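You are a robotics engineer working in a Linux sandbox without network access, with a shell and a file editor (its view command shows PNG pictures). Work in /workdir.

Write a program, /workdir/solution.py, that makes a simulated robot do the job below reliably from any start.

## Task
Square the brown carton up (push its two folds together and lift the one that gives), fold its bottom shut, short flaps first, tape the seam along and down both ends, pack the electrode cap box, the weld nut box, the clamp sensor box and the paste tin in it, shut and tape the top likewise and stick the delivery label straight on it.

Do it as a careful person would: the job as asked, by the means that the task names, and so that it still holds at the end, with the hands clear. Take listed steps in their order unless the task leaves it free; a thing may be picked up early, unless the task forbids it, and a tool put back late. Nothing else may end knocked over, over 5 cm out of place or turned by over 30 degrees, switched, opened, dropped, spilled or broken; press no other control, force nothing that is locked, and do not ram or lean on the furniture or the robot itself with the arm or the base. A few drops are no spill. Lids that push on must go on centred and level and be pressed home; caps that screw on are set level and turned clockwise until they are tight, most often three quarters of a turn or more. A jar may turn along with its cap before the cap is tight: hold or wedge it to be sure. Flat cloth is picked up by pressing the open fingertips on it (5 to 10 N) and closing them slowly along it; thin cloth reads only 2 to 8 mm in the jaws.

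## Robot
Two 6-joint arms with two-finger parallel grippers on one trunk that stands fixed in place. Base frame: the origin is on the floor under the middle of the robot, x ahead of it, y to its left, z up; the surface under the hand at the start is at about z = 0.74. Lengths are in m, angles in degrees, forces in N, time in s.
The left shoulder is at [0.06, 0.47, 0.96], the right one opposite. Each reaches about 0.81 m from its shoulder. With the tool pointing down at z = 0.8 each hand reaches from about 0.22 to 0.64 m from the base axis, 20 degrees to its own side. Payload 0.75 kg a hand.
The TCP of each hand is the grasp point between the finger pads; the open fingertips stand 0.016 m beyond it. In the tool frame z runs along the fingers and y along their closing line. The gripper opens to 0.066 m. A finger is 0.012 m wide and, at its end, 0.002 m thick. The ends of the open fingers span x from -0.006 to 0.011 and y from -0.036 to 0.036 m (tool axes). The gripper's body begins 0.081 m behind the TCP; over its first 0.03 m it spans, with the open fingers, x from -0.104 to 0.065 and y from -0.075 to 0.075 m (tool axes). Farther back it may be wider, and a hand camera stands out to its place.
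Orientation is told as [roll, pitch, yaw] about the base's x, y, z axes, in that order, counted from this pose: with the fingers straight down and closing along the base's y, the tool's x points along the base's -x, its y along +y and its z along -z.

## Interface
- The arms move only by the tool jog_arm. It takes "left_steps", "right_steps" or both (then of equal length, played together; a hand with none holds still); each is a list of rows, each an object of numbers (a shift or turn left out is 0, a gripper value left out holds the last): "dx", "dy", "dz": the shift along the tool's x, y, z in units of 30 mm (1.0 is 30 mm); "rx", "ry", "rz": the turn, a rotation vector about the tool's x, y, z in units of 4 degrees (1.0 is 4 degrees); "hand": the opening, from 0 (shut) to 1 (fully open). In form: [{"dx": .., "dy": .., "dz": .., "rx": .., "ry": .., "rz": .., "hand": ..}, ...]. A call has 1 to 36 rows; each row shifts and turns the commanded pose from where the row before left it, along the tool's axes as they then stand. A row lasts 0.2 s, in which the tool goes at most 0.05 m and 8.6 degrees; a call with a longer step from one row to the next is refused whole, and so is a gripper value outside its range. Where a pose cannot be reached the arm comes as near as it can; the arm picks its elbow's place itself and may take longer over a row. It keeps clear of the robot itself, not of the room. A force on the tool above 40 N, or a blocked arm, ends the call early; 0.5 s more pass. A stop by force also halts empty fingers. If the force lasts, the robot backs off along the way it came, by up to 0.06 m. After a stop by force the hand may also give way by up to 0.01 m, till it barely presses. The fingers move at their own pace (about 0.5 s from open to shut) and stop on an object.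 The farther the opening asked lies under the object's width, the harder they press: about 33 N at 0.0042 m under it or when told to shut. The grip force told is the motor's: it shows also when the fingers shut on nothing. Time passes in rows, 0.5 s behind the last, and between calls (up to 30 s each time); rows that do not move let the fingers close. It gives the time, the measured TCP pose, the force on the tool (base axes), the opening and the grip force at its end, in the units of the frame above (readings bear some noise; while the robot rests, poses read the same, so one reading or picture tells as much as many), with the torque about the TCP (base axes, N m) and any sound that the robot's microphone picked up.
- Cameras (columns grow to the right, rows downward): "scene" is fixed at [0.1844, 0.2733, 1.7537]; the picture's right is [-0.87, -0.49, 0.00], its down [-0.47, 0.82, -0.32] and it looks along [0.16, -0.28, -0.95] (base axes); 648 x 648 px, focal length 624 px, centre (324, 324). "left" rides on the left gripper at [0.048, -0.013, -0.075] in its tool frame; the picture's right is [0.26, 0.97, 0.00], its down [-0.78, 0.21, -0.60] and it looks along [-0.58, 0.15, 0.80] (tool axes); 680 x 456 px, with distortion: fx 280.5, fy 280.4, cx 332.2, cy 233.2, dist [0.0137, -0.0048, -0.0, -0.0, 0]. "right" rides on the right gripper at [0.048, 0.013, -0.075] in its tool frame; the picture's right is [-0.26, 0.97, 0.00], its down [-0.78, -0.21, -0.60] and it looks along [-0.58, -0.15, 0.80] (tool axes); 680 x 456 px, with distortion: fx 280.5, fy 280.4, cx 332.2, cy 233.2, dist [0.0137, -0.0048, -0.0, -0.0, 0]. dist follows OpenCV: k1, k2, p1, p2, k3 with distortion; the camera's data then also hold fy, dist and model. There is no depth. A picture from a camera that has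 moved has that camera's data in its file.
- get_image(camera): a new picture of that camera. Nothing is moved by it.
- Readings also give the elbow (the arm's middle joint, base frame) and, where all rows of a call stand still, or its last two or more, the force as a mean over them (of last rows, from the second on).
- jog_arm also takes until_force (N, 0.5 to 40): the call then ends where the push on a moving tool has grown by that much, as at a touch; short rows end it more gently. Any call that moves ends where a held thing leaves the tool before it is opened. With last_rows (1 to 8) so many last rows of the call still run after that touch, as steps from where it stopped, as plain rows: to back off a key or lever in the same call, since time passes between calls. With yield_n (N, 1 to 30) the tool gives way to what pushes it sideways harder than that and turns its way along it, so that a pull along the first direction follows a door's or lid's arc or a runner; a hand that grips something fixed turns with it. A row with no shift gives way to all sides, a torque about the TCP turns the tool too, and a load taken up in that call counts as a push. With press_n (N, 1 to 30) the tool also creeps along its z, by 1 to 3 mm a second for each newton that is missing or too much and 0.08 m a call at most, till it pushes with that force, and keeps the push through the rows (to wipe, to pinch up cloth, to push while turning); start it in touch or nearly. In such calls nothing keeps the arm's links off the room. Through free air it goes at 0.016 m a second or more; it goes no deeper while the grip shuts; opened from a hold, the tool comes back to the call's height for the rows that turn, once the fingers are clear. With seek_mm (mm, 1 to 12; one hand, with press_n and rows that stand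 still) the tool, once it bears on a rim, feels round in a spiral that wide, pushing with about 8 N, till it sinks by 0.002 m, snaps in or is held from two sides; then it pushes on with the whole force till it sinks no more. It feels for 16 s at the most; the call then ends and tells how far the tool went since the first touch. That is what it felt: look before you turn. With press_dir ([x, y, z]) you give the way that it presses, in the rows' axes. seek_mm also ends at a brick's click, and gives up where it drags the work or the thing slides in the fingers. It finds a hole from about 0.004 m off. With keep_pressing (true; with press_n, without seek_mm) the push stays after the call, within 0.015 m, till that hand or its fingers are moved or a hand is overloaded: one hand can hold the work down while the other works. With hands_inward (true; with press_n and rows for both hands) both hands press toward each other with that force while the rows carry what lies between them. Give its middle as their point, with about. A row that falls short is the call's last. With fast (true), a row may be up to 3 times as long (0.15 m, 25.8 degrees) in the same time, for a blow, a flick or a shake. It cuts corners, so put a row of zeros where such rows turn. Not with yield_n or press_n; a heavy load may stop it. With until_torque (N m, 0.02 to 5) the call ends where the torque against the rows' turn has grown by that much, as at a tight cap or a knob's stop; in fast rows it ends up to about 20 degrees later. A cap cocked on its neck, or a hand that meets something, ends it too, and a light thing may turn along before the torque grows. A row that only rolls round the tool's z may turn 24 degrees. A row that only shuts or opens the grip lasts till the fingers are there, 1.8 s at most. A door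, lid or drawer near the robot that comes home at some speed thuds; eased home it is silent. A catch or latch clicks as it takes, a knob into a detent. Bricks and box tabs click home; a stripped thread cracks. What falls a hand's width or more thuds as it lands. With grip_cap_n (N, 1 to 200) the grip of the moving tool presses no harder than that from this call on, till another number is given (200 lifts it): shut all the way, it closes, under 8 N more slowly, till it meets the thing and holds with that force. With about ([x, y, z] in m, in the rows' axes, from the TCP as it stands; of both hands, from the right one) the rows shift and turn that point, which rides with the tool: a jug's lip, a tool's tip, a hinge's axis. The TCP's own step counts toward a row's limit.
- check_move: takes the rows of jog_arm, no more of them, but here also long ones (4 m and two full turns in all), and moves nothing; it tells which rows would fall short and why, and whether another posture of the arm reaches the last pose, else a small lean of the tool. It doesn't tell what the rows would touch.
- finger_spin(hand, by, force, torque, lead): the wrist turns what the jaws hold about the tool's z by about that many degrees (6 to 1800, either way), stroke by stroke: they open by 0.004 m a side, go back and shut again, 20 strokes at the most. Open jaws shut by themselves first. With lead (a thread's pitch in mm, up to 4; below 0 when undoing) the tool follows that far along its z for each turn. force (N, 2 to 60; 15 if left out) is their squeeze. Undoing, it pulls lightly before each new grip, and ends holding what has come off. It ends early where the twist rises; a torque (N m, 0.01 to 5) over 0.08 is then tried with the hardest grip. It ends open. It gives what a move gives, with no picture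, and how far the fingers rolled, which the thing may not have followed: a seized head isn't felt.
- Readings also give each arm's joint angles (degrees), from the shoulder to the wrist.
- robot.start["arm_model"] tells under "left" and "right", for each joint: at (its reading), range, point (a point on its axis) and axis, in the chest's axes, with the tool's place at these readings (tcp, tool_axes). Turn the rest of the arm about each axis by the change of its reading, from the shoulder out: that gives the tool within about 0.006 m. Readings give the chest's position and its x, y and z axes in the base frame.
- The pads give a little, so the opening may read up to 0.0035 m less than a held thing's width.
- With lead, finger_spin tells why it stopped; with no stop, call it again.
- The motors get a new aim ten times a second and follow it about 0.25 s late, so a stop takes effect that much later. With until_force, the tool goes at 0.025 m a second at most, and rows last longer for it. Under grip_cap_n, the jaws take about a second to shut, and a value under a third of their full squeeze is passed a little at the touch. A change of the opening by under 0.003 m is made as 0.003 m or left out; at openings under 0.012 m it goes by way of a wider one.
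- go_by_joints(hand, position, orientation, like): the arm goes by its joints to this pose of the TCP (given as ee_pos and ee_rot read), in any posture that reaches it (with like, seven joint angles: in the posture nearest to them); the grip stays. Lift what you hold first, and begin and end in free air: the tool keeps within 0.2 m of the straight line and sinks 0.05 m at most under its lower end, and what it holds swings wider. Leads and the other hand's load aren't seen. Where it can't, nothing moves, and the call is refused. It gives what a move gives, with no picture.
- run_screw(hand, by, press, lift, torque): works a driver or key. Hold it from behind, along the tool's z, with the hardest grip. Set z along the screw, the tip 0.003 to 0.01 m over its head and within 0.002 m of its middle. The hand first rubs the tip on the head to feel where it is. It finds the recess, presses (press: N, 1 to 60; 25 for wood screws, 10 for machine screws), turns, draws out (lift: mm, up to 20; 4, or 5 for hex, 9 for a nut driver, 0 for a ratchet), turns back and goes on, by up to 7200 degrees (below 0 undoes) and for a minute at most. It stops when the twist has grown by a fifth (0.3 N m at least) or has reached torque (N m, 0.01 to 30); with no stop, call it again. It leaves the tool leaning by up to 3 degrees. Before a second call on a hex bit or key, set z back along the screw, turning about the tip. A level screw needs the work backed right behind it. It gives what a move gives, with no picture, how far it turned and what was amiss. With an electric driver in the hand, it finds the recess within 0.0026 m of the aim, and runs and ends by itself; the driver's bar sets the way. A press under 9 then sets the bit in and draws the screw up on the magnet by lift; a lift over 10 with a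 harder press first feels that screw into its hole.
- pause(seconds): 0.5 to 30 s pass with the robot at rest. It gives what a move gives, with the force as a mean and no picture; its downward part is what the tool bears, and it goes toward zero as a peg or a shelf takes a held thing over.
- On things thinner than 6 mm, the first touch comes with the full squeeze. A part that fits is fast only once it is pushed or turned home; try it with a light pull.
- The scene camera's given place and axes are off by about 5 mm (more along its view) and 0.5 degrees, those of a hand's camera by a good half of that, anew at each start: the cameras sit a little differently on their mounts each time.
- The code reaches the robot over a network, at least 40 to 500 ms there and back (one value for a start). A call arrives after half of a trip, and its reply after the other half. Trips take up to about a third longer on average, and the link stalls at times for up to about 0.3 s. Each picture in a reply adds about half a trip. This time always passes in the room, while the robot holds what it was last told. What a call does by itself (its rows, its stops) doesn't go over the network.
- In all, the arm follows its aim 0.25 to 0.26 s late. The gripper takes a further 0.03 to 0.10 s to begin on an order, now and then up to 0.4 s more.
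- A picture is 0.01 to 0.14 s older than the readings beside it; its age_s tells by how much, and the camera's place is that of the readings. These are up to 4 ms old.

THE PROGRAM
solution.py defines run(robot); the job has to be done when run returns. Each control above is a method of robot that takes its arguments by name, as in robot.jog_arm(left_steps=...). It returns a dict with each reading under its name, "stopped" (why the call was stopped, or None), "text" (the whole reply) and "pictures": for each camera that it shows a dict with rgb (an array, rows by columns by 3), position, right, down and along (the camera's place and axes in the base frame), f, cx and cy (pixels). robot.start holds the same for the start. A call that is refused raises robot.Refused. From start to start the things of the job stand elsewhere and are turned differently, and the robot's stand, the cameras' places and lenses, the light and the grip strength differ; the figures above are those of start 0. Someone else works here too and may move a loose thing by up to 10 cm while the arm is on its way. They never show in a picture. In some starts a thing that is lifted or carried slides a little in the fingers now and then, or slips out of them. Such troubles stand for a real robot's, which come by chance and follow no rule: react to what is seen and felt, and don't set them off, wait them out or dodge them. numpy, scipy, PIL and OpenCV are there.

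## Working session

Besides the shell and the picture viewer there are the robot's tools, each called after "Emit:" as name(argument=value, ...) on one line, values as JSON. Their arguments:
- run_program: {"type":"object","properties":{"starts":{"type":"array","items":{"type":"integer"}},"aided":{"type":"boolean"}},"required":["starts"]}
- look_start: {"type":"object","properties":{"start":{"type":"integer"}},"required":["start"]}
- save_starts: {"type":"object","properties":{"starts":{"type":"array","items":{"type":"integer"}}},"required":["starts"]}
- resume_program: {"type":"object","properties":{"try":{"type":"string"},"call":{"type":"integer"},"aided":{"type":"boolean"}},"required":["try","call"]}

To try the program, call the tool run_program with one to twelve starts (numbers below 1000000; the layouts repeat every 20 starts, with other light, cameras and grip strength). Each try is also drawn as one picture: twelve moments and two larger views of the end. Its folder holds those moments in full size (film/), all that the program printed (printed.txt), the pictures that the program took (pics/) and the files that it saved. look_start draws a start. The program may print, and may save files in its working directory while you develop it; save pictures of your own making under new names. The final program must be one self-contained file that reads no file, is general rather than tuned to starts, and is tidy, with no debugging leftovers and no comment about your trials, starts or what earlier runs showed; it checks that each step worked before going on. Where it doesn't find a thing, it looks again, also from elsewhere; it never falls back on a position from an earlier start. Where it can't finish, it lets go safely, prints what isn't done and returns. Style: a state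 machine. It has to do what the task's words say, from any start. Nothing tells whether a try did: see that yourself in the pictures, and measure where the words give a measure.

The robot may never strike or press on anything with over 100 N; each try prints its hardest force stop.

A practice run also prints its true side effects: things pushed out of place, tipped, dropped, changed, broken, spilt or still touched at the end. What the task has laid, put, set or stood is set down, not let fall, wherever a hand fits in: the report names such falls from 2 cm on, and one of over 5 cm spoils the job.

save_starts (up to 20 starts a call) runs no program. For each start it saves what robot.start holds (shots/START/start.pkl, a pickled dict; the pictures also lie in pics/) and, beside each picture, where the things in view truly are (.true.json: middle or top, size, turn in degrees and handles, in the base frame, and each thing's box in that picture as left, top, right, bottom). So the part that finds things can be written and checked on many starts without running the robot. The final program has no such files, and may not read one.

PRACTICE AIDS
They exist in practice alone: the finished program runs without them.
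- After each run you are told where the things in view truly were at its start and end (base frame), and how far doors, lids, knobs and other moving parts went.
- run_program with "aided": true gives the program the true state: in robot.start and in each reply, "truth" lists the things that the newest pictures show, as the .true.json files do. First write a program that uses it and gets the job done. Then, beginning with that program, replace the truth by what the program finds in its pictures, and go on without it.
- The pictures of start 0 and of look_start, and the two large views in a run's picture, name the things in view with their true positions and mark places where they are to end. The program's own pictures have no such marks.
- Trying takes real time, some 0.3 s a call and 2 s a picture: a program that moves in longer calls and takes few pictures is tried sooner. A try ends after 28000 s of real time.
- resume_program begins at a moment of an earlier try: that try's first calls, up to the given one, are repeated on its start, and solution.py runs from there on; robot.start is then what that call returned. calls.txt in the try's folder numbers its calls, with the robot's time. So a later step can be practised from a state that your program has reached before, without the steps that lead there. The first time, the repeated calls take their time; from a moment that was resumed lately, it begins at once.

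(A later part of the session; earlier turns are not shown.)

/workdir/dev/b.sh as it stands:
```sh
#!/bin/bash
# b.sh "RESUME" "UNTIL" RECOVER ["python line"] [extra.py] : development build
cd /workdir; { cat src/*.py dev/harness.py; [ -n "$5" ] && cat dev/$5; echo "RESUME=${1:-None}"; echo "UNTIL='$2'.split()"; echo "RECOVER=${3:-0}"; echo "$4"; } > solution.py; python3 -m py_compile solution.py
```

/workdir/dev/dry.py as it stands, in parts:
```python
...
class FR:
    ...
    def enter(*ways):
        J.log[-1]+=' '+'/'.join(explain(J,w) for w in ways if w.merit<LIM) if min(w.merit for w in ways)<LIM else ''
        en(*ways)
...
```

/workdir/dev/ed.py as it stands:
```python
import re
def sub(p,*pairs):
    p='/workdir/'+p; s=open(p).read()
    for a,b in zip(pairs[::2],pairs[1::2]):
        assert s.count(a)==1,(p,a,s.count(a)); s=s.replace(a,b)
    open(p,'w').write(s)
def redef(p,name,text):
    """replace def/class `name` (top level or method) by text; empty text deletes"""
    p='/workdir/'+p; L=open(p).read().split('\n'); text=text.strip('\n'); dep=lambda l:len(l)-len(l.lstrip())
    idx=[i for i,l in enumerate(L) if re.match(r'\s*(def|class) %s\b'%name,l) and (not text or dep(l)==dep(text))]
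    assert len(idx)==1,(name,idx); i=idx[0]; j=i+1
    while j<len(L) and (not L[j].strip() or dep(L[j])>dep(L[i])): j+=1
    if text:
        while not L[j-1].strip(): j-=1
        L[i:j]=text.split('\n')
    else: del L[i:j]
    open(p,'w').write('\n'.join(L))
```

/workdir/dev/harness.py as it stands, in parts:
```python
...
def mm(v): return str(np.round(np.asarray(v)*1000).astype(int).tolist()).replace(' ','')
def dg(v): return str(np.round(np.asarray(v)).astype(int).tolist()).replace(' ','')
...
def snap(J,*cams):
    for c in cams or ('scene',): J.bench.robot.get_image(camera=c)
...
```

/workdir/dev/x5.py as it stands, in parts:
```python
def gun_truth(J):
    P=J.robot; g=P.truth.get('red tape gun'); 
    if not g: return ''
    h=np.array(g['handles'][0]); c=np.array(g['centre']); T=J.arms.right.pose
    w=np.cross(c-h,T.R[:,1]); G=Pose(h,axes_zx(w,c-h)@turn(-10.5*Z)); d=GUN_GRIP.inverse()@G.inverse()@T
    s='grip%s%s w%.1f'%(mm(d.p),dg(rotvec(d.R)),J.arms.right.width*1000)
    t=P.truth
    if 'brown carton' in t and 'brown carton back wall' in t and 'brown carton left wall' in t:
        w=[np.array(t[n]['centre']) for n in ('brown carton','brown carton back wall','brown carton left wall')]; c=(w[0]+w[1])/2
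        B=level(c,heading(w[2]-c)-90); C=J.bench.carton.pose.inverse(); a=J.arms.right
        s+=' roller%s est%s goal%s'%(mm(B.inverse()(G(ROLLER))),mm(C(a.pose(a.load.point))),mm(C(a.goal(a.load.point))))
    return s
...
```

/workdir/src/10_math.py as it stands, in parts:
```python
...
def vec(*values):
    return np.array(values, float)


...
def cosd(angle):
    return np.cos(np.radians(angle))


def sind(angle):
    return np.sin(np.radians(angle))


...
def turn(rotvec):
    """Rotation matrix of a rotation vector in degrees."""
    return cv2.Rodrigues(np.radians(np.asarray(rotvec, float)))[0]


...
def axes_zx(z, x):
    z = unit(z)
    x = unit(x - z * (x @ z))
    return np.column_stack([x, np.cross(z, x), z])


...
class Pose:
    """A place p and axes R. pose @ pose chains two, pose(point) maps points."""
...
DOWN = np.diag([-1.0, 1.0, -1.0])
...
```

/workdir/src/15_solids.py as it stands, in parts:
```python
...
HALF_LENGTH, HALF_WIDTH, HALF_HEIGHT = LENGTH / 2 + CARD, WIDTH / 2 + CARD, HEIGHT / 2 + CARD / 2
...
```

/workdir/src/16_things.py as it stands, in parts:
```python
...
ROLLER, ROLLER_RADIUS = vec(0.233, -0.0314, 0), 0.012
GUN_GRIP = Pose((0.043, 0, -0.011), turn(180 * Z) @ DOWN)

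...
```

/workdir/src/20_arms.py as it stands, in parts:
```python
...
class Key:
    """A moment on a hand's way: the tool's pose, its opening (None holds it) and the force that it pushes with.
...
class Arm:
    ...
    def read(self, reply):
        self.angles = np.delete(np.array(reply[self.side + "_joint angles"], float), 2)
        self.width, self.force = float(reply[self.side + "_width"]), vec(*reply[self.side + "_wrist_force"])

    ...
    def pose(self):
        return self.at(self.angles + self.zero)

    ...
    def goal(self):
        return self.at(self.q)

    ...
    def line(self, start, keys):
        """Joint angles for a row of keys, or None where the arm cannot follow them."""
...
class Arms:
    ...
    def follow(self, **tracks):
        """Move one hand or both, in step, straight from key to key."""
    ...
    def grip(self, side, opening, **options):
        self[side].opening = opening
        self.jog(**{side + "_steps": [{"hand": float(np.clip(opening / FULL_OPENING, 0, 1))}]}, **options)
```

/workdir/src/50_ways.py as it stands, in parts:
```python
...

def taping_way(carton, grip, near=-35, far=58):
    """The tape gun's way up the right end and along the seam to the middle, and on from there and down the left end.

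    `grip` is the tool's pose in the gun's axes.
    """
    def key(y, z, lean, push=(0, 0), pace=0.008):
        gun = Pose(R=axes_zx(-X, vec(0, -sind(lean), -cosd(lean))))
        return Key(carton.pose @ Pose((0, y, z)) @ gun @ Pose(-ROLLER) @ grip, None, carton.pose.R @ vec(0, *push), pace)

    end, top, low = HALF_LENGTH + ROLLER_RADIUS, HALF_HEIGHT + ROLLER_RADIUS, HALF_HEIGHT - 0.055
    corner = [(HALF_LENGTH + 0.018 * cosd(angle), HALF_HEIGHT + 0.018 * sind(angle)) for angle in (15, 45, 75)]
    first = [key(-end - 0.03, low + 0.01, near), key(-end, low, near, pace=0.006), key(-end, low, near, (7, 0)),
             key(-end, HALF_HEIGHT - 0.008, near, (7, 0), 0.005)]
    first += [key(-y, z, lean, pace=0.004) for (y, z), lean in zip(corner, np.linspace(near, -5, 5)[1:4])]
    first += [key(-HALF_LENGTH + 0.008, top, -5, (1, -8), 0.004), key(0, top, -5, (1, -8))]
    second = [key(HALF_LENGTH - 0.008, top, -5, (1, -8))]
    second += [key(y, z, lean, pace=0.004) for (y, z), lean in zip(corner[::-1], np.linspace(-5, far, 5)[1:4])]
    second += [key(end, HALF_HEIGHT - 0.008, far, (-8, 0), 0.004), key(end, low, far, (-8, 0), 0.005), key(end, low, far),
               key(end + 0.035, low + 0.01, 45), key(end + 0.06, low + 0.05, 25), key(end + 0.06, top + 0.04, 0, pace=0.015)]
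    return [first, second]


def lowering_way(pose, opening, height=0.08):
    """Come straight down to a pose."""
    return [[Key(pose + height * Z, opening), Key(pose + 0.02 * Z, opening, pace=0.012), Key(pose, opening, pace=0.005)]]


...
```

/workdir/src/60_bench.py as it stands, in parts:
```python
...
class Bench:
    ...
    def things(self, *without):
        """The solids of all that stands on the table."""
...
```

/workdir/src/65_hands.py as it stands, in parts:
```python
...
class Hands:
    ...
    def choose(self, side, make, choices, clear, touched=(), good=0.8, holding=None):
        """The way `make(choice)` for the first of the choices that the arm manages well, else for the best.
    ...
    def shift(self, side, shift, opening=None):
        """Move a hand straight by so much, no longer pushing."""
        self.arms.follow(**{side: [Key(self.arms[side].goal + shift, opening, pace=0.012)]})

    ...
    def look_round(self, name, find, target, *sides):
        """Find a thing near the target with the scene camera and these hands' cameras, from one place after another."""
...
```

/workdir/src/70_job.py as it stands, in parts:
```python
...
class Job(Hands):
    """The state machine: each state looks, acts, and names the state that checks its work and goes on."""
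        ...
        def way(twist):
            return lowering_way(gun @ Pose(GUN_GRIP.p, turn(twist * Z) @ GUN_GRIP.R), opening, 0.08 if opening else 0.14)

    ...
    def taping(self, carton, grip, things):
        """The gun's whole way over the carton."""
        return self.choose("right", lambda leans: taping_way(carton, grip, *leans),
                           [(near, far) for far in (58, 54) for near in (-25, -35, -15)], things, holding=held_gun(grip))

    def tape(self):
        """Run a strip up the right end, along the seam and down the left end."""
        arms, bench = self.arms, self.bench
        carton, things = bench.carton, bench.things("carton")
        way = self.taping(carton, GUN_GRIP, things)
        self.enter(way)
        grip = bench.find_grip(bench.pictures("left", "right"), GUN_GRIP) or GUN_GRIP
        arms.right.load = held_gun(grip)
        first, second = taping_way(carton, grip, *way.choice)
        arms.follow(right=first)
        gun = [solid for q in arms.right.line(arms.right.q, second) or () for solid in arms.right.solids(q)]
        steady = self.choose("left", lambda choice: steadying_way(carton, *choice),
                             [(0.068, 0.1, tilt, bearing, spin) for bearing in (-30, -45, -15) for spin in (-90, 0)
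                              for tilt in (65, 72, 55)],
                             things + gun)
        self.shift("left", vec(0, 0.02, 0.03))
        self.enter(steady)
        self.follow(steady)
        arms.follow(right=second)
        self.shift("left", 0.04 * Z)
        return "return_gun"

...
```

View /workdir/v/a.png

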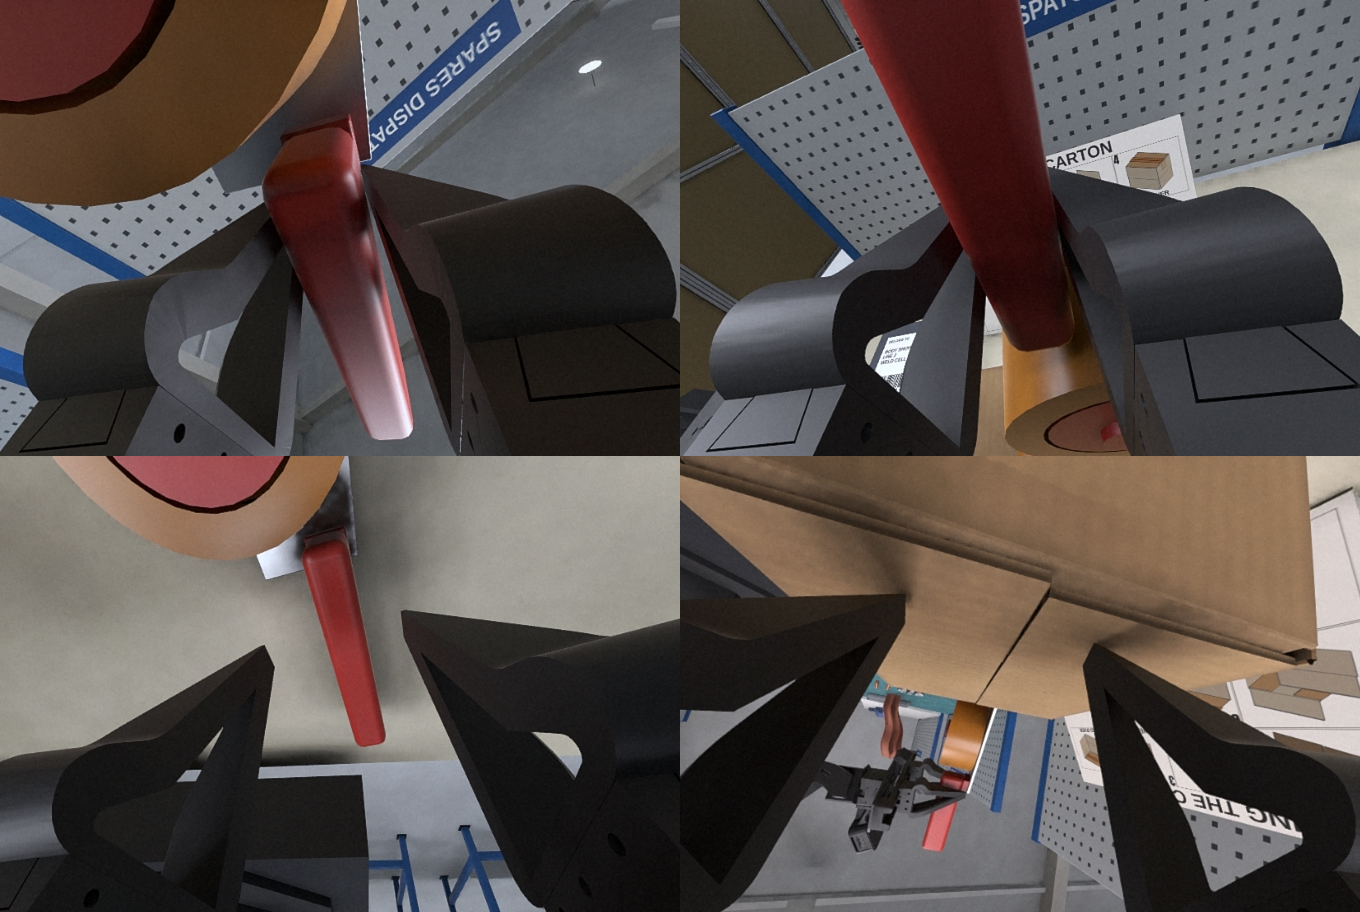

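```bash
cd /workdir; cat > /tmp/e.py <<'EOF'
exec(open('/workdir/dev/ed.py').read())
sub('src/16_things.py','GUN_GRIP = Pose((0.043, 0, -0.011)','GUN_GRIP = Pose((0.036, 0, -0.010)')
sub('dev/x5.py','w=np.cross(c-h,T.R[:,1]);','w=-np.cross(c-h,T.R[:,1]);')
redef('src/50_ways.py','taping_way','''
def taping_way(carton, grip, near=-35, far=58):
    """The tape gun's way up the right end onto the top; along the seam to the middle; on from there and down the left end; away.

    `grip` is the tool's pose in the gun's axes.
    """
    def key(y, z, lean, push=(0, 0), pace=0.008):
        gun = Pose(R=axes_zx(-X, vec(0, -sind(lean), -cosd(lean))))
        return Key(carton.pose @ Pose((0, y, z)) @ gun @ Pose(-ROLLER) @ grip, None, carton.pose.R @ vec(0, *push), pace)

    end, top, low = HALF_LENGTH + ROLLER_RADIUS, HALF_HEIGHT + ROLLER_RADIUS, HALF_HEIGHT - 0.055
    rising = [key(-end - 0.03, low + 0.01, near), key(-end, low, near, pace=0.006), key(-end, low, near, (6, 0)),
              key(-end, top, near, (6, 3), 0.005), key(-end + 0.004, top + 0.01, near, (4, 3), 0.004),
              key(-HALF_LENGTH + 0.012, top + 0.01, near / 2, (3, 0), 0.004)]
    along = [key(-HALF_LENGTH + 0.018, top, -5, (2, -8), 0.004), key(0, top, -5, (1, -8))]
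    corner = [(HALF_LENGTH + 0.018 * cosd(angle), HALF_HEIGHT + 0.018 * sind(angle)) for angle in (75, 45, 15)]
    falling = [key(HALF_LENGTH - 0.008, top, -5, (1, -8))]
    falling += [key(y, z, lean, pace=0.004) for (y, z), lean in zip(corner, np.linspace(-5, far, 5)[1:4])]
    falling += [key(end, HALF_HEIGHT - 0.008, far, (-8, 0), 0.004), key(end, low, far, (-8, 0), 0.005)]
    away = [key(end, low, far), key(end + 0.035, low + 0.01, 45), key(end + 0.06, low + 0.05, 25), key(end + 0.06, top + 0.04, 0, pace=0.015)]
    return [rising, along, falling, away]
''')
sub('src/70_job.py','''        first, second = taping_way(carton, grip, *way.choice)
        arms.follow(right=first)
        gun = [solid for q in arms.right.line(arms.right.q, second) or ()''','''        rising, along, falling, away = taping_way(carton, grip, *way.choice)
        arms.follow(right=rising)
        arms.follow(right=along)
        gun = [solid for q in arms.right.line(arms.right.q, falling + away) or ()''',
'''        arms.follow(right=second)
''','''        arms.follow(right=falling)
        arms.follow(right=away)
''')
EOF
python3 /tmp/e.py; dev/b.sh "('079_start7',133)" "check_tape" 0 "VERB=1; CHUNK=8" x5.py
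```

```text
(no output)
```

Emit:
resume_program(try="079_start7", call=133, aided=true)

```text
start 7: the program ran to its end; ended at 418 s after 73 calls; force stops 0; side effects: spares back bottom is still touched; spares gun is still touched; picture: runs/082_start7/film.png
truly, at the start (base frame, m): brown carton middle [0.335, -0.165, 0.742], turned -90.0 degrees; electrode cap box middle [0.25, 0.025, 0.754], turned -2.0 degrees; brown carton inside top [0.29, -0.165, 0.828], turned -90.0 degrees; weld nut box middle [0.396, 0.162, 0.759], turned -178.0 degrees; clamp sensor box middle [0.402, 0.024, 0.757], turned 55.0 degrees; paste tin middle [0.276, 0.214, 0.758], turned 58.0 degrees; delivery label middle [0.5, 0.075, 0.815], turned -90.0 degrees; brown carton back top flap middle [0.429, -0.335, 0.752], turned to 0.0 degrees (shut 90.0, open 0.0); brown carton back wall middle [0.335, -0.335, 0.752], turned to 178.0 degrees (shut 90.0, open 0.0); leaflet middle [0.669, -0.27, 0.873], turned -90.0 degrees; brown carton front top flap middle [0.429, -0.165, 0.742], turned to 0.0 degrees (shut 90.0, open 0.0); brown carton left top flap middle [0.425, -0.13, 0.749], turned to 0.0 degrees (shut 90.0, open 0.0); brown carton left wall middle [0.335, -0.13, 0.749], turned to 2.0 degrees (shut 90.0, open 0.0); brown carton back bottom flap middle [0.241, -0.335, 0.752], turned to 0.0 degrees (shut 90.0, open 0.0); red tape gun middle [0.374, -0.566, 0.769], turned 10.0 degrees; brown carton front bottom flap middle [0.241, -0.165, 0.742], turned to 0.0 degrees (shut 90.0, open 0.0)
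truly, at the end (base frame, m): brown carton middle [0.284, -0.178, 0.877], turned -78.0 degrees; electrode cap box middle [0.407, 0.243, 0.754], turned 0.0 degrees; brown carton inside top [0.368, -0.16, 0.921], turned -78.0 degrees; weld nut box middle [0.396, 0.162, 0.759], turned -178.0 degrees; clamp sensor box middle [0.285, 0.321, 0.757], turned 0.0 degrees; paste tin middle [0.276, 0.214, 0.758], turned 58.0 degrees; delivery label middle [0.5, 0.075, 0.815], turned -90.0 degrees; brown carton left bottom flap middle [0.352, -0.083, 0.923], turned to 89.7 degrees (shut 90.0, open 0.0); red tape gun middle [0.366, 0.04, 1.082], turned -42.0 degrees; brown carton left wall middle [0.344, -0.041, 0.876], turned to 90.0 degrees (shut 90.0, open 0.0); brown carton back bottom flap middle [0.411, -0.151, 0.927], turned to 90.0 degrees (shut 90.0, open 0.0); brown carton back wall middle [0.453, -0.142, 0.877], turned to 90.0 degrees (shut 90.0, open 0.0); brown carton front bottom flap middle [0.317, -0.171, 0.954], turned to 52.0 degrees (shut 90.0, open 0.0); brown carton left top flap middle [0.344, -0.041, 0.786], turned to -0.1 degrees (shut 90.0, open 0.0); brown carton back top flap middle [0.454, -0.142, 0.783], turned to -0.1 degrees (shut 90.0, open 0.0); brown carton right bottom flap middle [0.384, -0.237, 0.924], turned to 89.7 degrees (shut 90.0, open 0.0)
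truly, parts that move: brown carton back top flap turns from 90 (shut) to 0 (open) degrees: 0 at the start, -0.2 to 1.8 on the way, -0.1 at the end; brown carton back wall turns from 90 (shut) to 0 (open) degrees: 178 at the start, 89.9 to 178 on the way, 90 at the end; brown carton front top flap turns from 90 (shut) to 0 (open) degrees: 0 at the start, -1.3 to 1.8 on the way, 1.3 at the end; brown carton left top flap turns from 90 (shut) to 0 (open) degrees: 0 at the start, -0.1 to 0 on the way, -0.1 at the end; brown carton left wall turns from 90 (shut) to 0 (open) degrees: 2 at the start, 2 to 90.1 on the way, 90 at the end; brown carton back bottom flap turns from 90 (shut) to 0 (open) degrees: 0 at the start, 0 to 90.3 on the way, 90 at the end; brown carton front bottom flap turns from 90 (shut) to 0 (open) degrees: 0 at the start, 0 to 90.3 on the way, 52 at the end; brown carton left bottom flap turns from 90 (shut) to 0 (open) degrees: 90 at the start, 87.4 to 90 on the way, 89.7 at the end
```

```bash
cd /workdir; tail -n +9 runs/082*/log.txt | sed 's/z876 //; s/b\[90,90,90,90\]/shut/' | cut -c1-170
```

```text
   #147 grip[-2,1,-80][0,0,0] w49.8 roller[43,-440,-107] est[-145,-393,-54] goal[-145,-391,-55] F [9,-4,-3] (368,-175,14.5) sp87.8 shut
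   #149 t345 gun ok (283,-599,10.3) [[0.285, -0.599, 0.769]]
   #151 grip[-2,0,-11][0,0,-1] w49.8 roller[43,-440,-107] est[-145,-392,-124] goal[-145,-391,-124] F [4,-2,5] (368,-175,14.5) sp87.8 shut
   #153 grip[-2,0,0][0,0,-1] w49.8 roller[43,-440,-107] est[-145,-392,-134] goal[-145,-391,-134] F [2,-2,5] (368,-175,14.5) sp87.8 shut
   #155 grip[-3,0,1][0,0,-1] w21.7 roller[42,-441,-107] est[-146,-392,-135] goal[-145,-391,-134] F [2,-2,8] (368,-175,14.5) sp87.8 shut
   #157 grip[-4,0,3][0,28,0] w21.8 roller[26,-433,-109] est[48,-433,-19] goal[49,-436,-15] F [0,0,-13] (368,-175,14.5) sp87.8 shut
   #159 grip[-5,0,5][0,44,0] w21.7 roller[-4,-432,-111] est[48,-435,26] goal[49,-436,32] F [0,0,-13] (368,-175,14.5) sp87.8 shut
#159 t358 cpu0 pic15 == tape
   #159 enter r 0.9 (-25,58)
   #161 grip[-4,-2,4][0,47,0] w21.6 roller[109,-405,-51] est[93,-312,72] goal[95,-315,79] F [12,-4,-6] (368,-175,14.5) sp87.8 shut
   #163 grip[-4,-3,1][0,47,0] w21.6 roller[166,-316,9] est[55,-218,48] goal[58,-216,55] F [13,-4,-7] (368,-175,14.5) sp87.8 shut
   #165 grip[-4,0,0][0,47,0] w21.6 roller[143,-191,52] est[-1,-167,3] goal[0,-166,8] F [11,-2,-8] (368,-175,14.5) sp87.8 shut
   log find_grip AttributeError("'NoneType' object has no attribute 'p'")
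   #170 grip[-3,-1,0][0,47,0] w21.6 roller[141,-153,44] est[-3,-131,-6] goal[0,-136,-2] F [1,-1,3] (368,-175,14.5) sp87.8 shut
   #172 grip[-3,0,0][0,47,0] w21.6 roller[140,-143,77] est[-5,-123,28] goal[0,-136,31] F [2,-1,-14] (368,-175,14.5) sp87.8 shut
   #174 grip[-3,0,-1][0,47,0] w21.6 roller[143,-143,119] est[-2,-121,68] goal[0,-135,68] F [3,-2,-14] (368,-175,14.5) sp87.8 shut
   #176 grip[-3,1,-1][0,47,0] w21.6 roller[140,-117,119] est[-4,-106,68] goal[0,-112,74] F [1,0,-10] (368,-175,14.5) sp87.8 shut
   #178 grip[-3,1,-1][0,47,0] w21.6 roller[133,-69,90] est[-14,-66,44] goal[0,-68,65] F [-6,-8,-6] (368,-175,14.5) sp87.9 shut
   #180 grip[-3,0,-1][0,47,0] w21.6 roller[137,-16,93] est[-10,-11,45] goal[0,-8,65] F [-4,-8,-6] (368,-175,14.5) sp87.9 shut
   #182 grip[-3,1,-1][0,48,0] w21.6 roller[137,-6,94] est[-11,-1,45] goal[0,0,65] F [-4,-8,-6] (368,-175,14.5) sp87.9 shut
   #184 grip[-4,0,-1][0,47,0] w21.6 roller[135,-15,94] est[-10,-1,47] goal[0,0,65] F [-3,-9,-5] (368,-162,13.2) sp88.2 b[61,89,63,89]
   #184 enter l 1.0 (0.068,0.1,65,-30,-90)
   #186 grip[-3,1,-1][0,47,0] w21.6 roller[134,-13,95] est[-9,-1,47] goal[0,0,65] F [-2,-5,-5] (370,-160,11.8) sp89.9 b[52,87,52,87]
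   #188 grip[-3,1,-1][0,47,0] w21.6 roller[133,-13,95] est[-9,-1,47] goal[0,0,65] F [-1,-5,-6] (370,-160,11.9) sp89.9 b[52,87,52,87]
   #190 grip[-3,1,-1][0,47,0] w21.6 roller[134,-14,94] est[-9,0,47] goal[0,0,65] F [-2,-4,-5] (369,-159,11.8) z877 sp90.0 b[52,90,90,90]
   #192 grip[-3,1,-1][0,47,0] w21.6 roller[134,-13,95] est[-9,0,47] goal[0,0,65] F [-1,-3,-4] (369,-160,11.9) sp90.0 b[52,90,90,90]
   #194 grip[-4,1,0][0,47,0] w21.6 roller[131,47,94] est[-10,60,46] goal[0,62,65] F [-3,-9,-6] (369,-160,11.9) sp90.0 b[52,90,90,90]
   #196 grip[-3,1,0][0,47,0] w21.6 roller[130,107,100] est[-8,117,50] goal[0,119,66] F [-3,-11,-5] (369,-160,11.9) sp90.0 b[52,90,90,90]
   #198 grip[-3,3,-1][0,44,1] w21.6 roller[134,125,115] est[8,118,71] goal[0,138,63] F [-2,-17,-1] (371,-159,11.9) z877 sp90.0 b[52,90,90,90]
   #200 grip[-6,3,-1][-4,40,10] w24.3 roller[133,93,152] est[20,98,90] goal[0,136,40] F [-2,-8,15] (372,-158,11.9) z877 sp90.0 b[52,90,90,90]
   #202 grip[-7,5,-1][-5,40,15] w27.4 roller[139,95,167] est[25,97,82] goal[0,136,2] F [3,6,25] (367,-160,11.4) sp90.1 b[52,90,90,90]
   STOP #203 t416 stopped in row 1 (right hand): the arm was blocked; the commanded pose is now the measured one F [0,0,-1] [0,2,0]
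   FAILED #203 stopped in row 1 (right hand): the arm was blocked; the commanded pose is now the measured one ['tape', 'follow', 'play', 'play', 'jog', 'jog']
(368,-160,11.4) z877 sp90.1 b[52,90,90,90]
end #206 t416 cpu1
```

```bash
cd /workdir; grep -n "GRIP=" dev/*.py | head; grep -n "def grip" -A7 runs/041_start7/solution.py | head -24; awk '/^def run/{p=1} p' runs/041_start7/solution.py | cut -c1-240 | tail -22; cut -c1-200 runs/041_start7/printed.txt | head -20
```

```text
dev/hooks.py:70:GRIP=Pose((0.043,0,-0.011),DOWN)@Pose(R=turn(-11*Y))
521:    def grip(self, side, width, **options):
522-        row = {"hand": float(np.clip(width / FULL_OPENING, 0, 1))}
523-        self.note(self.robot.jog_arm(**{side + "_steps": [row]}, **options))
524-
525-
526-import pickle,copy,glob,json
527-np.set_printoptions(precision=4,suppress=True,linewidth=200)
528-V=vec
def run(robot):
    d=DA(robot,7,38)
    d.pics(); C=tcarton(d); B=C.pose; print(B.p)
    W=lambda: tcarton(d).solids()+tthings()
    def bk(a,out=0,be=20):
        F=C.flap(1,'back',a); z=cosd(be)*B.R[:,1]-sind(be)*F.R[:,2]
        return Pose(F(0,-0.115,0.066)-out*z,axes_zy(z,F.R[:,0]))
    d.travel('right',bk(0,0.05),W(),0.04); d.move(right=bk(0),step=0.012); d.st('pre'); d.grip('right',0); d.st('grip %.4f'%d.right.width)
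    for a0,a1 in ((0,25),(25,50),(50,75)):
        d.move(right=[bk(a) for a in np.linspace(a0,a1,5)[1:]],pushes={'right':-4*Z}); d.st(a1)
    R=B.R@lean('left',42); yy=0.085
    def fl(a,r,off=0.004): return tool_at(C.flap(1,'front',a)(off,-yy,r),R,V(0,-0.034,0.016))
    d.travel('left',fl(35,0.068,0.025),W(),0.066); d.st('pre')
    d.move(left=[fl(a,np.interp(a,[35,75],[0.068,0.056])) for a in np.linspace(35,75,8)],step=0.01,pushes={'left':V(2,0,-8)}); d.st('75')
    d.pics('a','sl')
    d.grip('right',0.012); d.move(right=bk(75,0.05),step=0.012); d.st('rel')
    d.move(left=tool_at(B(0,yy,0.055),R),step=0.004,pushes={'left':V(0,0,-18)}); d.st('shut'); d.pics('b','slr')
    G=level((0.285,-0.599,0.769),10)@Pose((0.043,0,-0.011),DOWN)
    d.travel('right',G+Z*0.07,W(),0.046); d.move(right=G,step=0.012); d.grip('right',0); print(d.right.width)
    d.right.carried=[p.moved(GRIP.inverse()) for p in GUN_PARTS]; d.right.load=(0.4,(-0.07,0.01,0))
    d.move(right=G+Z*0.12,step=0.015); d.st('lifted'); d.pics()
    d.travel('right',gunat(B(0,-0.155,0.01),B.R[:,1],0)@GRIP,tcarton(d).solids()+tthings()[:5]+tthings()[6:]); d.st('there'); d.pics('c','slr'); print(d.T.get('red tape gun'))
[ 0.318  -0.1965  0.876 ]
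pre t132 L e[-1,0,-2] r[0,0,0] F[6,-8,-3] R e[-1,1,0] r[0,0,0] F[3,-1,5] box[318,-196,876] -88.0 90 Fb:39 Lb:89 Lw:88 Rb:84
grip 0.0025 t134 L e[-1,0,-1] r[0,0,0] F[6,-8,-4] R e[0,1,0] r[0,0,0] F[-1,-1,5] box[319,-196,876] -88.0 90 Fb:39 Lb:89 Lw:88 Rb:84
25 t135 L e[-2,0,-2] r[0,0,0] F[4,-9,-3] R e[2,1,2] r[0,2,-1] F[9,-1,6] box[321,-197,877] -89.0 90 Kb:22 Fb:32 Lb:86 Lw:89 Rb:84
50 t137 L e[-2,0,-2] r[0,0,0] F[5,-7,-2] R e[0,1,1] r[0,0,0] F[3,0,10] box[321,-198,876] -88.0 90 Kb:49 Fb:32 Lb:87 Lw:89 Rb:88
75 t139 L e[-1,1,-1] r[0,0,0] F[4,-6,-3] R e[0,1,0] r[0,0,0] F[4,1,8] box[321,-198,876] -88.0 90 Kb:74 Fb:32 Lb:89 Lw:89 Rb:89
pre t142 L e[-1,0,0] r[0,0,0] F[-6,13,-4] R e[0,1,-1] r[0,0,0] F[2,0,8] box[321,-198,876] -88.0 90 Kb:75 Fb:32 Lb:89 Lw:89 Rb:89
75 t145 L e[2,2,2] r[0,0,0] F[-2,2,15] R e[0,0,-2] r[0,-1,0] F[4,-1,4] box[322,-198,876] -88.0 90 Kb:76 Fb:75 Lb:89 Lw:89 Rb:89
rel t149 L e[3,2,0] r[0,0,0] F[-1,1,12] R e[-2,2,-4] r[0,1,0] F[0,1,-6] box[323,-198,876] -88.0 90 Kb:79 Fb:78 Lb:89 Lw:89 Rb:89
shut t151 L e[4,5,3] r[0,0,0] F[0,7,26] R e[-3,2,-4] r[0,1,0] F[0,2,-6] box[324,-198,876] -88.0 90 Kb:90 Fb:90 Lb:90 Lw:89 Rb:90
0.0196
lifted t162 L e[4,5,3] r[0,0,0] F[-1,6,25] R e[-5,2,-6] r[0,1,1] F[0,0,-13] box[324,-198,876] -88.0 90 Kb:90 Fb:90 Lb:90 Lw:89 Rb:90
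there t168 L e[4,5,3] r[0,0,0] F[-1,5,26] R e[-1,0,-9] r[0,1,0] F[4,8,-1] box[324,-198,876] -88.0 90 Kb:90 Fb:90 Lb:90 Lw:89 Rb:90
{'name': 'red tape gun', 'centre': [0.316, -0.403, 1.019], 'size': [0.307, 0.125, 0.058], 'yaw': -176.0, 'tilt': 79, 'foot_top_z': [0.863, 1.176], 'handles': [[0.333, -0.385, 1.111]]}
```

```bash
cd /workdir; cat > dev/x6.py <<'EOF'
def exp(self):
    arms,bench,P=self.arms,self.bench,self.robot
    self.look_round("tape gun", bench.find_gun, bench.gun(0.05, 0, 0), "right")
    def st(n): print('  ',n,'w%.1f'%(arms.right.width*1000),P.last['right_grasp_force'],dg(arms.right.force),mm(arms.right.pose.p-arms.right.goal.p))
    for flip,x,z in ((180,0.036,-0.010),(180,0.02,-0.010),(180,0.036,-0.004),(0,0.043,-0.011)):
        g=Pose((x,0,z),turn(flip*Z)@DOWN)
        w=self.choose('right',lambda _:lowering_way(bench.gun@g,0.05),[0],bench.things('gun')); self.enter(w); self.follow(w)
        print(flip,x,z); arms.grip('right',0); st('shut'); P.pause(seconds=1); arms.grip('right',0); st('again'); snap(self,'right')
        arms.grip('right',0.03); arms.grip('right',0); st('regrip'); arms.grip('right',0.05); self.shift('right',0.08*Z)
Job.exp=exp
EOF
dev/b.sh "('079_start7',133,'exp')" "" 0 "" x6.py
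```

```text
(no output)
```

Emit:
resume_program(try="079_start7", call=133, aided=true)

```text
start 7: the program ran to its end; ended at 407 s after 43 calls; force stops 0; side effects: spares back bottom is still touched; spares front bottom is still touched; picture: runs/083_start7/film.png
truly, at the start (base frame, m): brown carton middle [0.335, -0.165, 0.742], turned -90.0 degrees; electrode cap box middle [0.25, 0.025, 0.754], turned -2.0 degrees; brown carton inside top [0.29, -0.165, 0.828], turned -90.0 degrees; weld nut box middle [0.396, 0.162, 0.759], turned -178.0 degrees; clamp sensor box middle [0.402, 0.024, 0.757], turned 55.0 degrees; paste tin middle [0.276, 0.214, 0.758], turned 58.0 degrees; delivery label middle [0.5, 0.075, 0.815], turned -90.0 degrees; brown carton back top flap middle [0.429, -0.335, 0.752], turned to 0.0 degrees (shut 90.0, open 0.0); brown carton back wall middle [0.335, -0.335, 0.752], turned to 178.0 degrees (shut 90.0, open 0.0); leaflet middle [0.669, -0.27, 0.873], turned -90.0 degrees; brown carton front top flap middle [0.429, -0.165, 0.742], turned to 0.0 degrees (shut 90.0, open 0.0); brown carton left top flap middle [0.425, -0.13, 0.749], turned to 0.0 degrees (shut 90.0, open 0.0); brown carton left wall middle [0.335, -0.13, 0.749], turned to 2.0 degrees (shut 90.0, open 0.0); brown carton back bottom flap middle [0.241, -0.335, 0.752], turned to 0.0 degrees (shut 90.0, open 0.0); red tape gun middle [0.374, -0.566, 0.769], turned 10.0 degrees; brown carton front bottom flap middle [0.241, -0.165, 0.742], turned to 0.0 degrees (shut 90.0, open 0.0)
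truly, at the end (base frame, m): brown carton middle [0.284, -0.194, 0.876], turned -76.0 degrees; electrode cap box middle [0.407, 0.243, 0.754], turned 0.0 degrees; brown carton inside top [0.368, -0.172, 0.921], turned -76.0 degrees; clamp sensor box middle [0.285, 0.321, 0.757], turned 0.0 degrees; paste tin middle [0.276, 0.214, 0.758], turned 58.0 degrees; delivery label middle [0.5, 0.075, 0.815], turned -90.0 degrees; brown carton left bottom flap middle [0.348, -0.099, 0.923], turned to 90.0 degrees (shut 90.0, open 0.0); brown carton left wall middle [0.338, -0.057, 0.876], turned to 87.9 degrees (shut 90.0, open 0.0); brown carton front bottom flap middle [0.326, -0.183, 0.927], turned to 90.3 degrees (shut 90.0, open 0.0); red tape gun middle [0.374, -0.565, 0.769], turned 10.0 degrees; brown carton back bottom flap middle [0.412, -0.167, 0.927], turned to 90.3 degrees (shut 90.0, open 0.0); brown carton back wall middle [0.454, -0.156, 0.876], turned to 92.1 degrees (shut 90.0, open 0.0); brown carton right bottom flap middle [0.39, -0.251, 0.923], turned to 90.0 degrees (shut 90.0, open 0.0); brown carton front top flap middle [0.283, -0.194, 0.783], turned to -1.2 degrees (shut 90.0, open 0.0); brown carton right wall middle [0.399, -0.293, 0.876], turned to 87.9 degrees (shut 90.0, open 0.0); brown carton right top flap middle [0.399, -0.293, 0.787], turned to 0.1 degrees (shut 90.0, open 0.0)
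truly, parts that move: brown carton back top flap turns from 90 (shut) to 0 (open) degrees: 0 at the start, 0 to 1.8 on the way, 1.8 at the end; brown carton back wall turns from 90 (shut) to 0 (open) degrees: 178 at the start, 92.1 to 178 on the way, 92.1 at the end; brown carton front top flap turns from 90 (shut) to 0 (open) degrees: 0 at the start, -1.2 to 0 on the way, -1.2 at the end; brown carton left top flap turns from 90 (shut) to 0 (open) degrees: 0 at the start, 0 to 0 on the way, 0 at the end; brown carton left wall turns from 90 (shut) to 0 (open) degrees: 2 at the start, 2 to 87.9 on the way, 87.9 at the end; brown carton back bottom flap turns from 90 (shut) to 0 (open) degrees: 0 at the start, 0 to 90.3 on the way, 90.3 at the end; brown carton front bottom flap turns from 90 (shut) to 0 (open) degrees: 0 at the start, 0 to 90.3 on the way, 90.3 at the end; brown carton left bottom flap turns from 90 (shut) to 0 (open) degrees: 90 at the start, 90 to 90 on the way, 90 at the end
```

```bash
cd /workdir; cat runs/083*/log.txt
```

```text
#133 t0 cpu0 pic0 == exp
   #136 t336 gun ok (282,-599,10.3) 
   #136 enter r 1.0 0
180 0.036 -0.01
   shut w21.7 33.4 [-3,2,4] [0,0,0]
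   again w21.7 32.8 [-3,0,4] [1,0,0]
   regrip w21.7 33.6 [2,-1,3] [1,0,0]
   #146 enter r 1.0 0
180 0.02 -0.01
   shut w21.7 33.2 [4,-2,6] [0,-1,0]
   again w21.7 32.6 [3,-1,5] [0,-1,0]
   regrip w21.7 32.8 [-4,2,-1] [0,0,0]
   #156 enter r 1.0 0
180 0.036 -0.004
   shut w21.7 32.7 [3,-2,7] [0,0,0]
   again w21.7 33.4 [4,-1,6] [-1,0,-1]
   regrip w21.7 33.0 [-5,2,0] [-1,1,-1]
   #166 enter r 1.0 0
0 0.043 -0.011
   shut w21.7 33.6 [-2,0,4] [1,0,0]
   again w21.7 32.5 [-2,1,4] [1,0,0]
   regrip w21.7 33.3 [-1,0,1] [1,0,0]
end #176 t406 cpu0
```

```bash
cd /workdir; grep -l "grip_cap" runs/0*/solution.py | tr '\n' ' '; grep -n "grip_cap" dev/e*.py dev/hooks.py dev/lib.py | cut -c1-200| head; grep -n "class DA" -A32 dev/hooks.py | cut -c1-220; grep -n -i "grasp\|grip" runs/0{39,40,41}_start7/printed.txt | head
```

```text
7:class DA(Arms):
8-    flaps=True
9-    def __init__(s,robot,start,frm=None):
10-        s.T={}; s.wl=[]; s.hist=[]; s.mem={}; Arms.__init__(s,robot)
11-        for a in SIDES: s[a].zero=ZERO[start][a]; s[a].take_measured()
12-        if frm:
13-            s.hist=[h for h in pickle.load(open(glob.glob('/workdir/runs/%03d_start%d/state.pkl'%(frm,start))[0],'rb')) if h[0]<=robot.start['time']+1e-6]
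14-            for a in SIDES:
15-                for k,v in s.hist[-1][1][a].items(): setattr(s[a],k,Pose(*v) if k=='sent' else copy.deepcopy(v))
16-            s.mem=copy.deepcopy(s.hist[-1][2])
17-        else:
18-            for a in SIDES: s.anchor(a)
19-    def keep(s):
20-        s.hist.append(copy.deepcopy((s.reply['time'],{a:dict(sent=(s[a].sent.p,s[a].sent.R),q=s[a].q,lead=s[a].lead,trim=s[a].trim,load=s[a].load,push=s[a].push,point=s[a].point) for a in SIDES},s.mem))); pickle.dump(
21-    def tr(s,r):
22-        if 'truth' in r: s.T={t['name'].replace('brown carton ',''):t for t in r['truth']}; s.mem['T']={**s.mem.get('T',{}),**s.T}
23-    def note(s,r):
24-        Arms.note(s,r); s.tr(r)
25-        t=[l for l in r.get('text','').split('\n') if l and not l.startswith(('left_','right_','chest','time','truth')) and 'allow a turn' not in l and 'stops so far' not in l]
26-        if t and r is not s.robot.start: print('  NOTE',' | '.join(t)[:300])
27-    def play(s,*a,**k):
28-        r=Arms.play(s,*a,**k); s.keep()
29-        for n in SIDES: s.wl.append((n,(s[n].sent.p,s[n].sent.R),s[n].angles,s[n].force,np.array(s.reply[n+'_wrist_torque']),s[n].q-s[n].zero,s[n].lead))
30-        pickle.dump(s.wl,open('wl.pkl','wb')); return r
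31-    def anchor(s,a): Arms.anchor(s,a); s.keep()
32-    def pics(s,n=None,cams='s'):
33-        for c in('scene','right','left'):
34-            if c[0] in cams:
35-                r=s.robot.get_image(camera=c); s.tr(r); p=r['pictures'][c]
36-                if n:
37-                    cv2.imwrite('%s_%s.png'%(n,c[0]),p['rgb'][:,:,::-1]); pickle.dump((p,{k:v for k,v in s.reply.items() if k not in('pictures','text')},r.get('truth')),open('%s_%s.pkl'%(n,c[0]),'wb'))
38-    def box(s):
39-        for a,b in (('left wall','right wall'),('brown carton','back wall')):
runs/039_start7/printed.txt:22:    d.travel('right',gunat(B(0,-0.155,0.01),B.R[:,1],0)@GRIP,tcarton(d).solids()+tthings()[:5]+tthings()[6:]); d.st('there'); d.pics('c','slr'); print(d.T.get('red tape gun'))
runs/041_start7/printed.txt:3:grip 0.0025 t134 L e[-1,0,-1] r[0,0,0] F[6,-8,-4] R e[0,1,0] r[0,0,0] F[-1,-1,5] box[319,-196,876] -88.0 90 Fb:39 Lb:89 Lw:88 Rb:84
```

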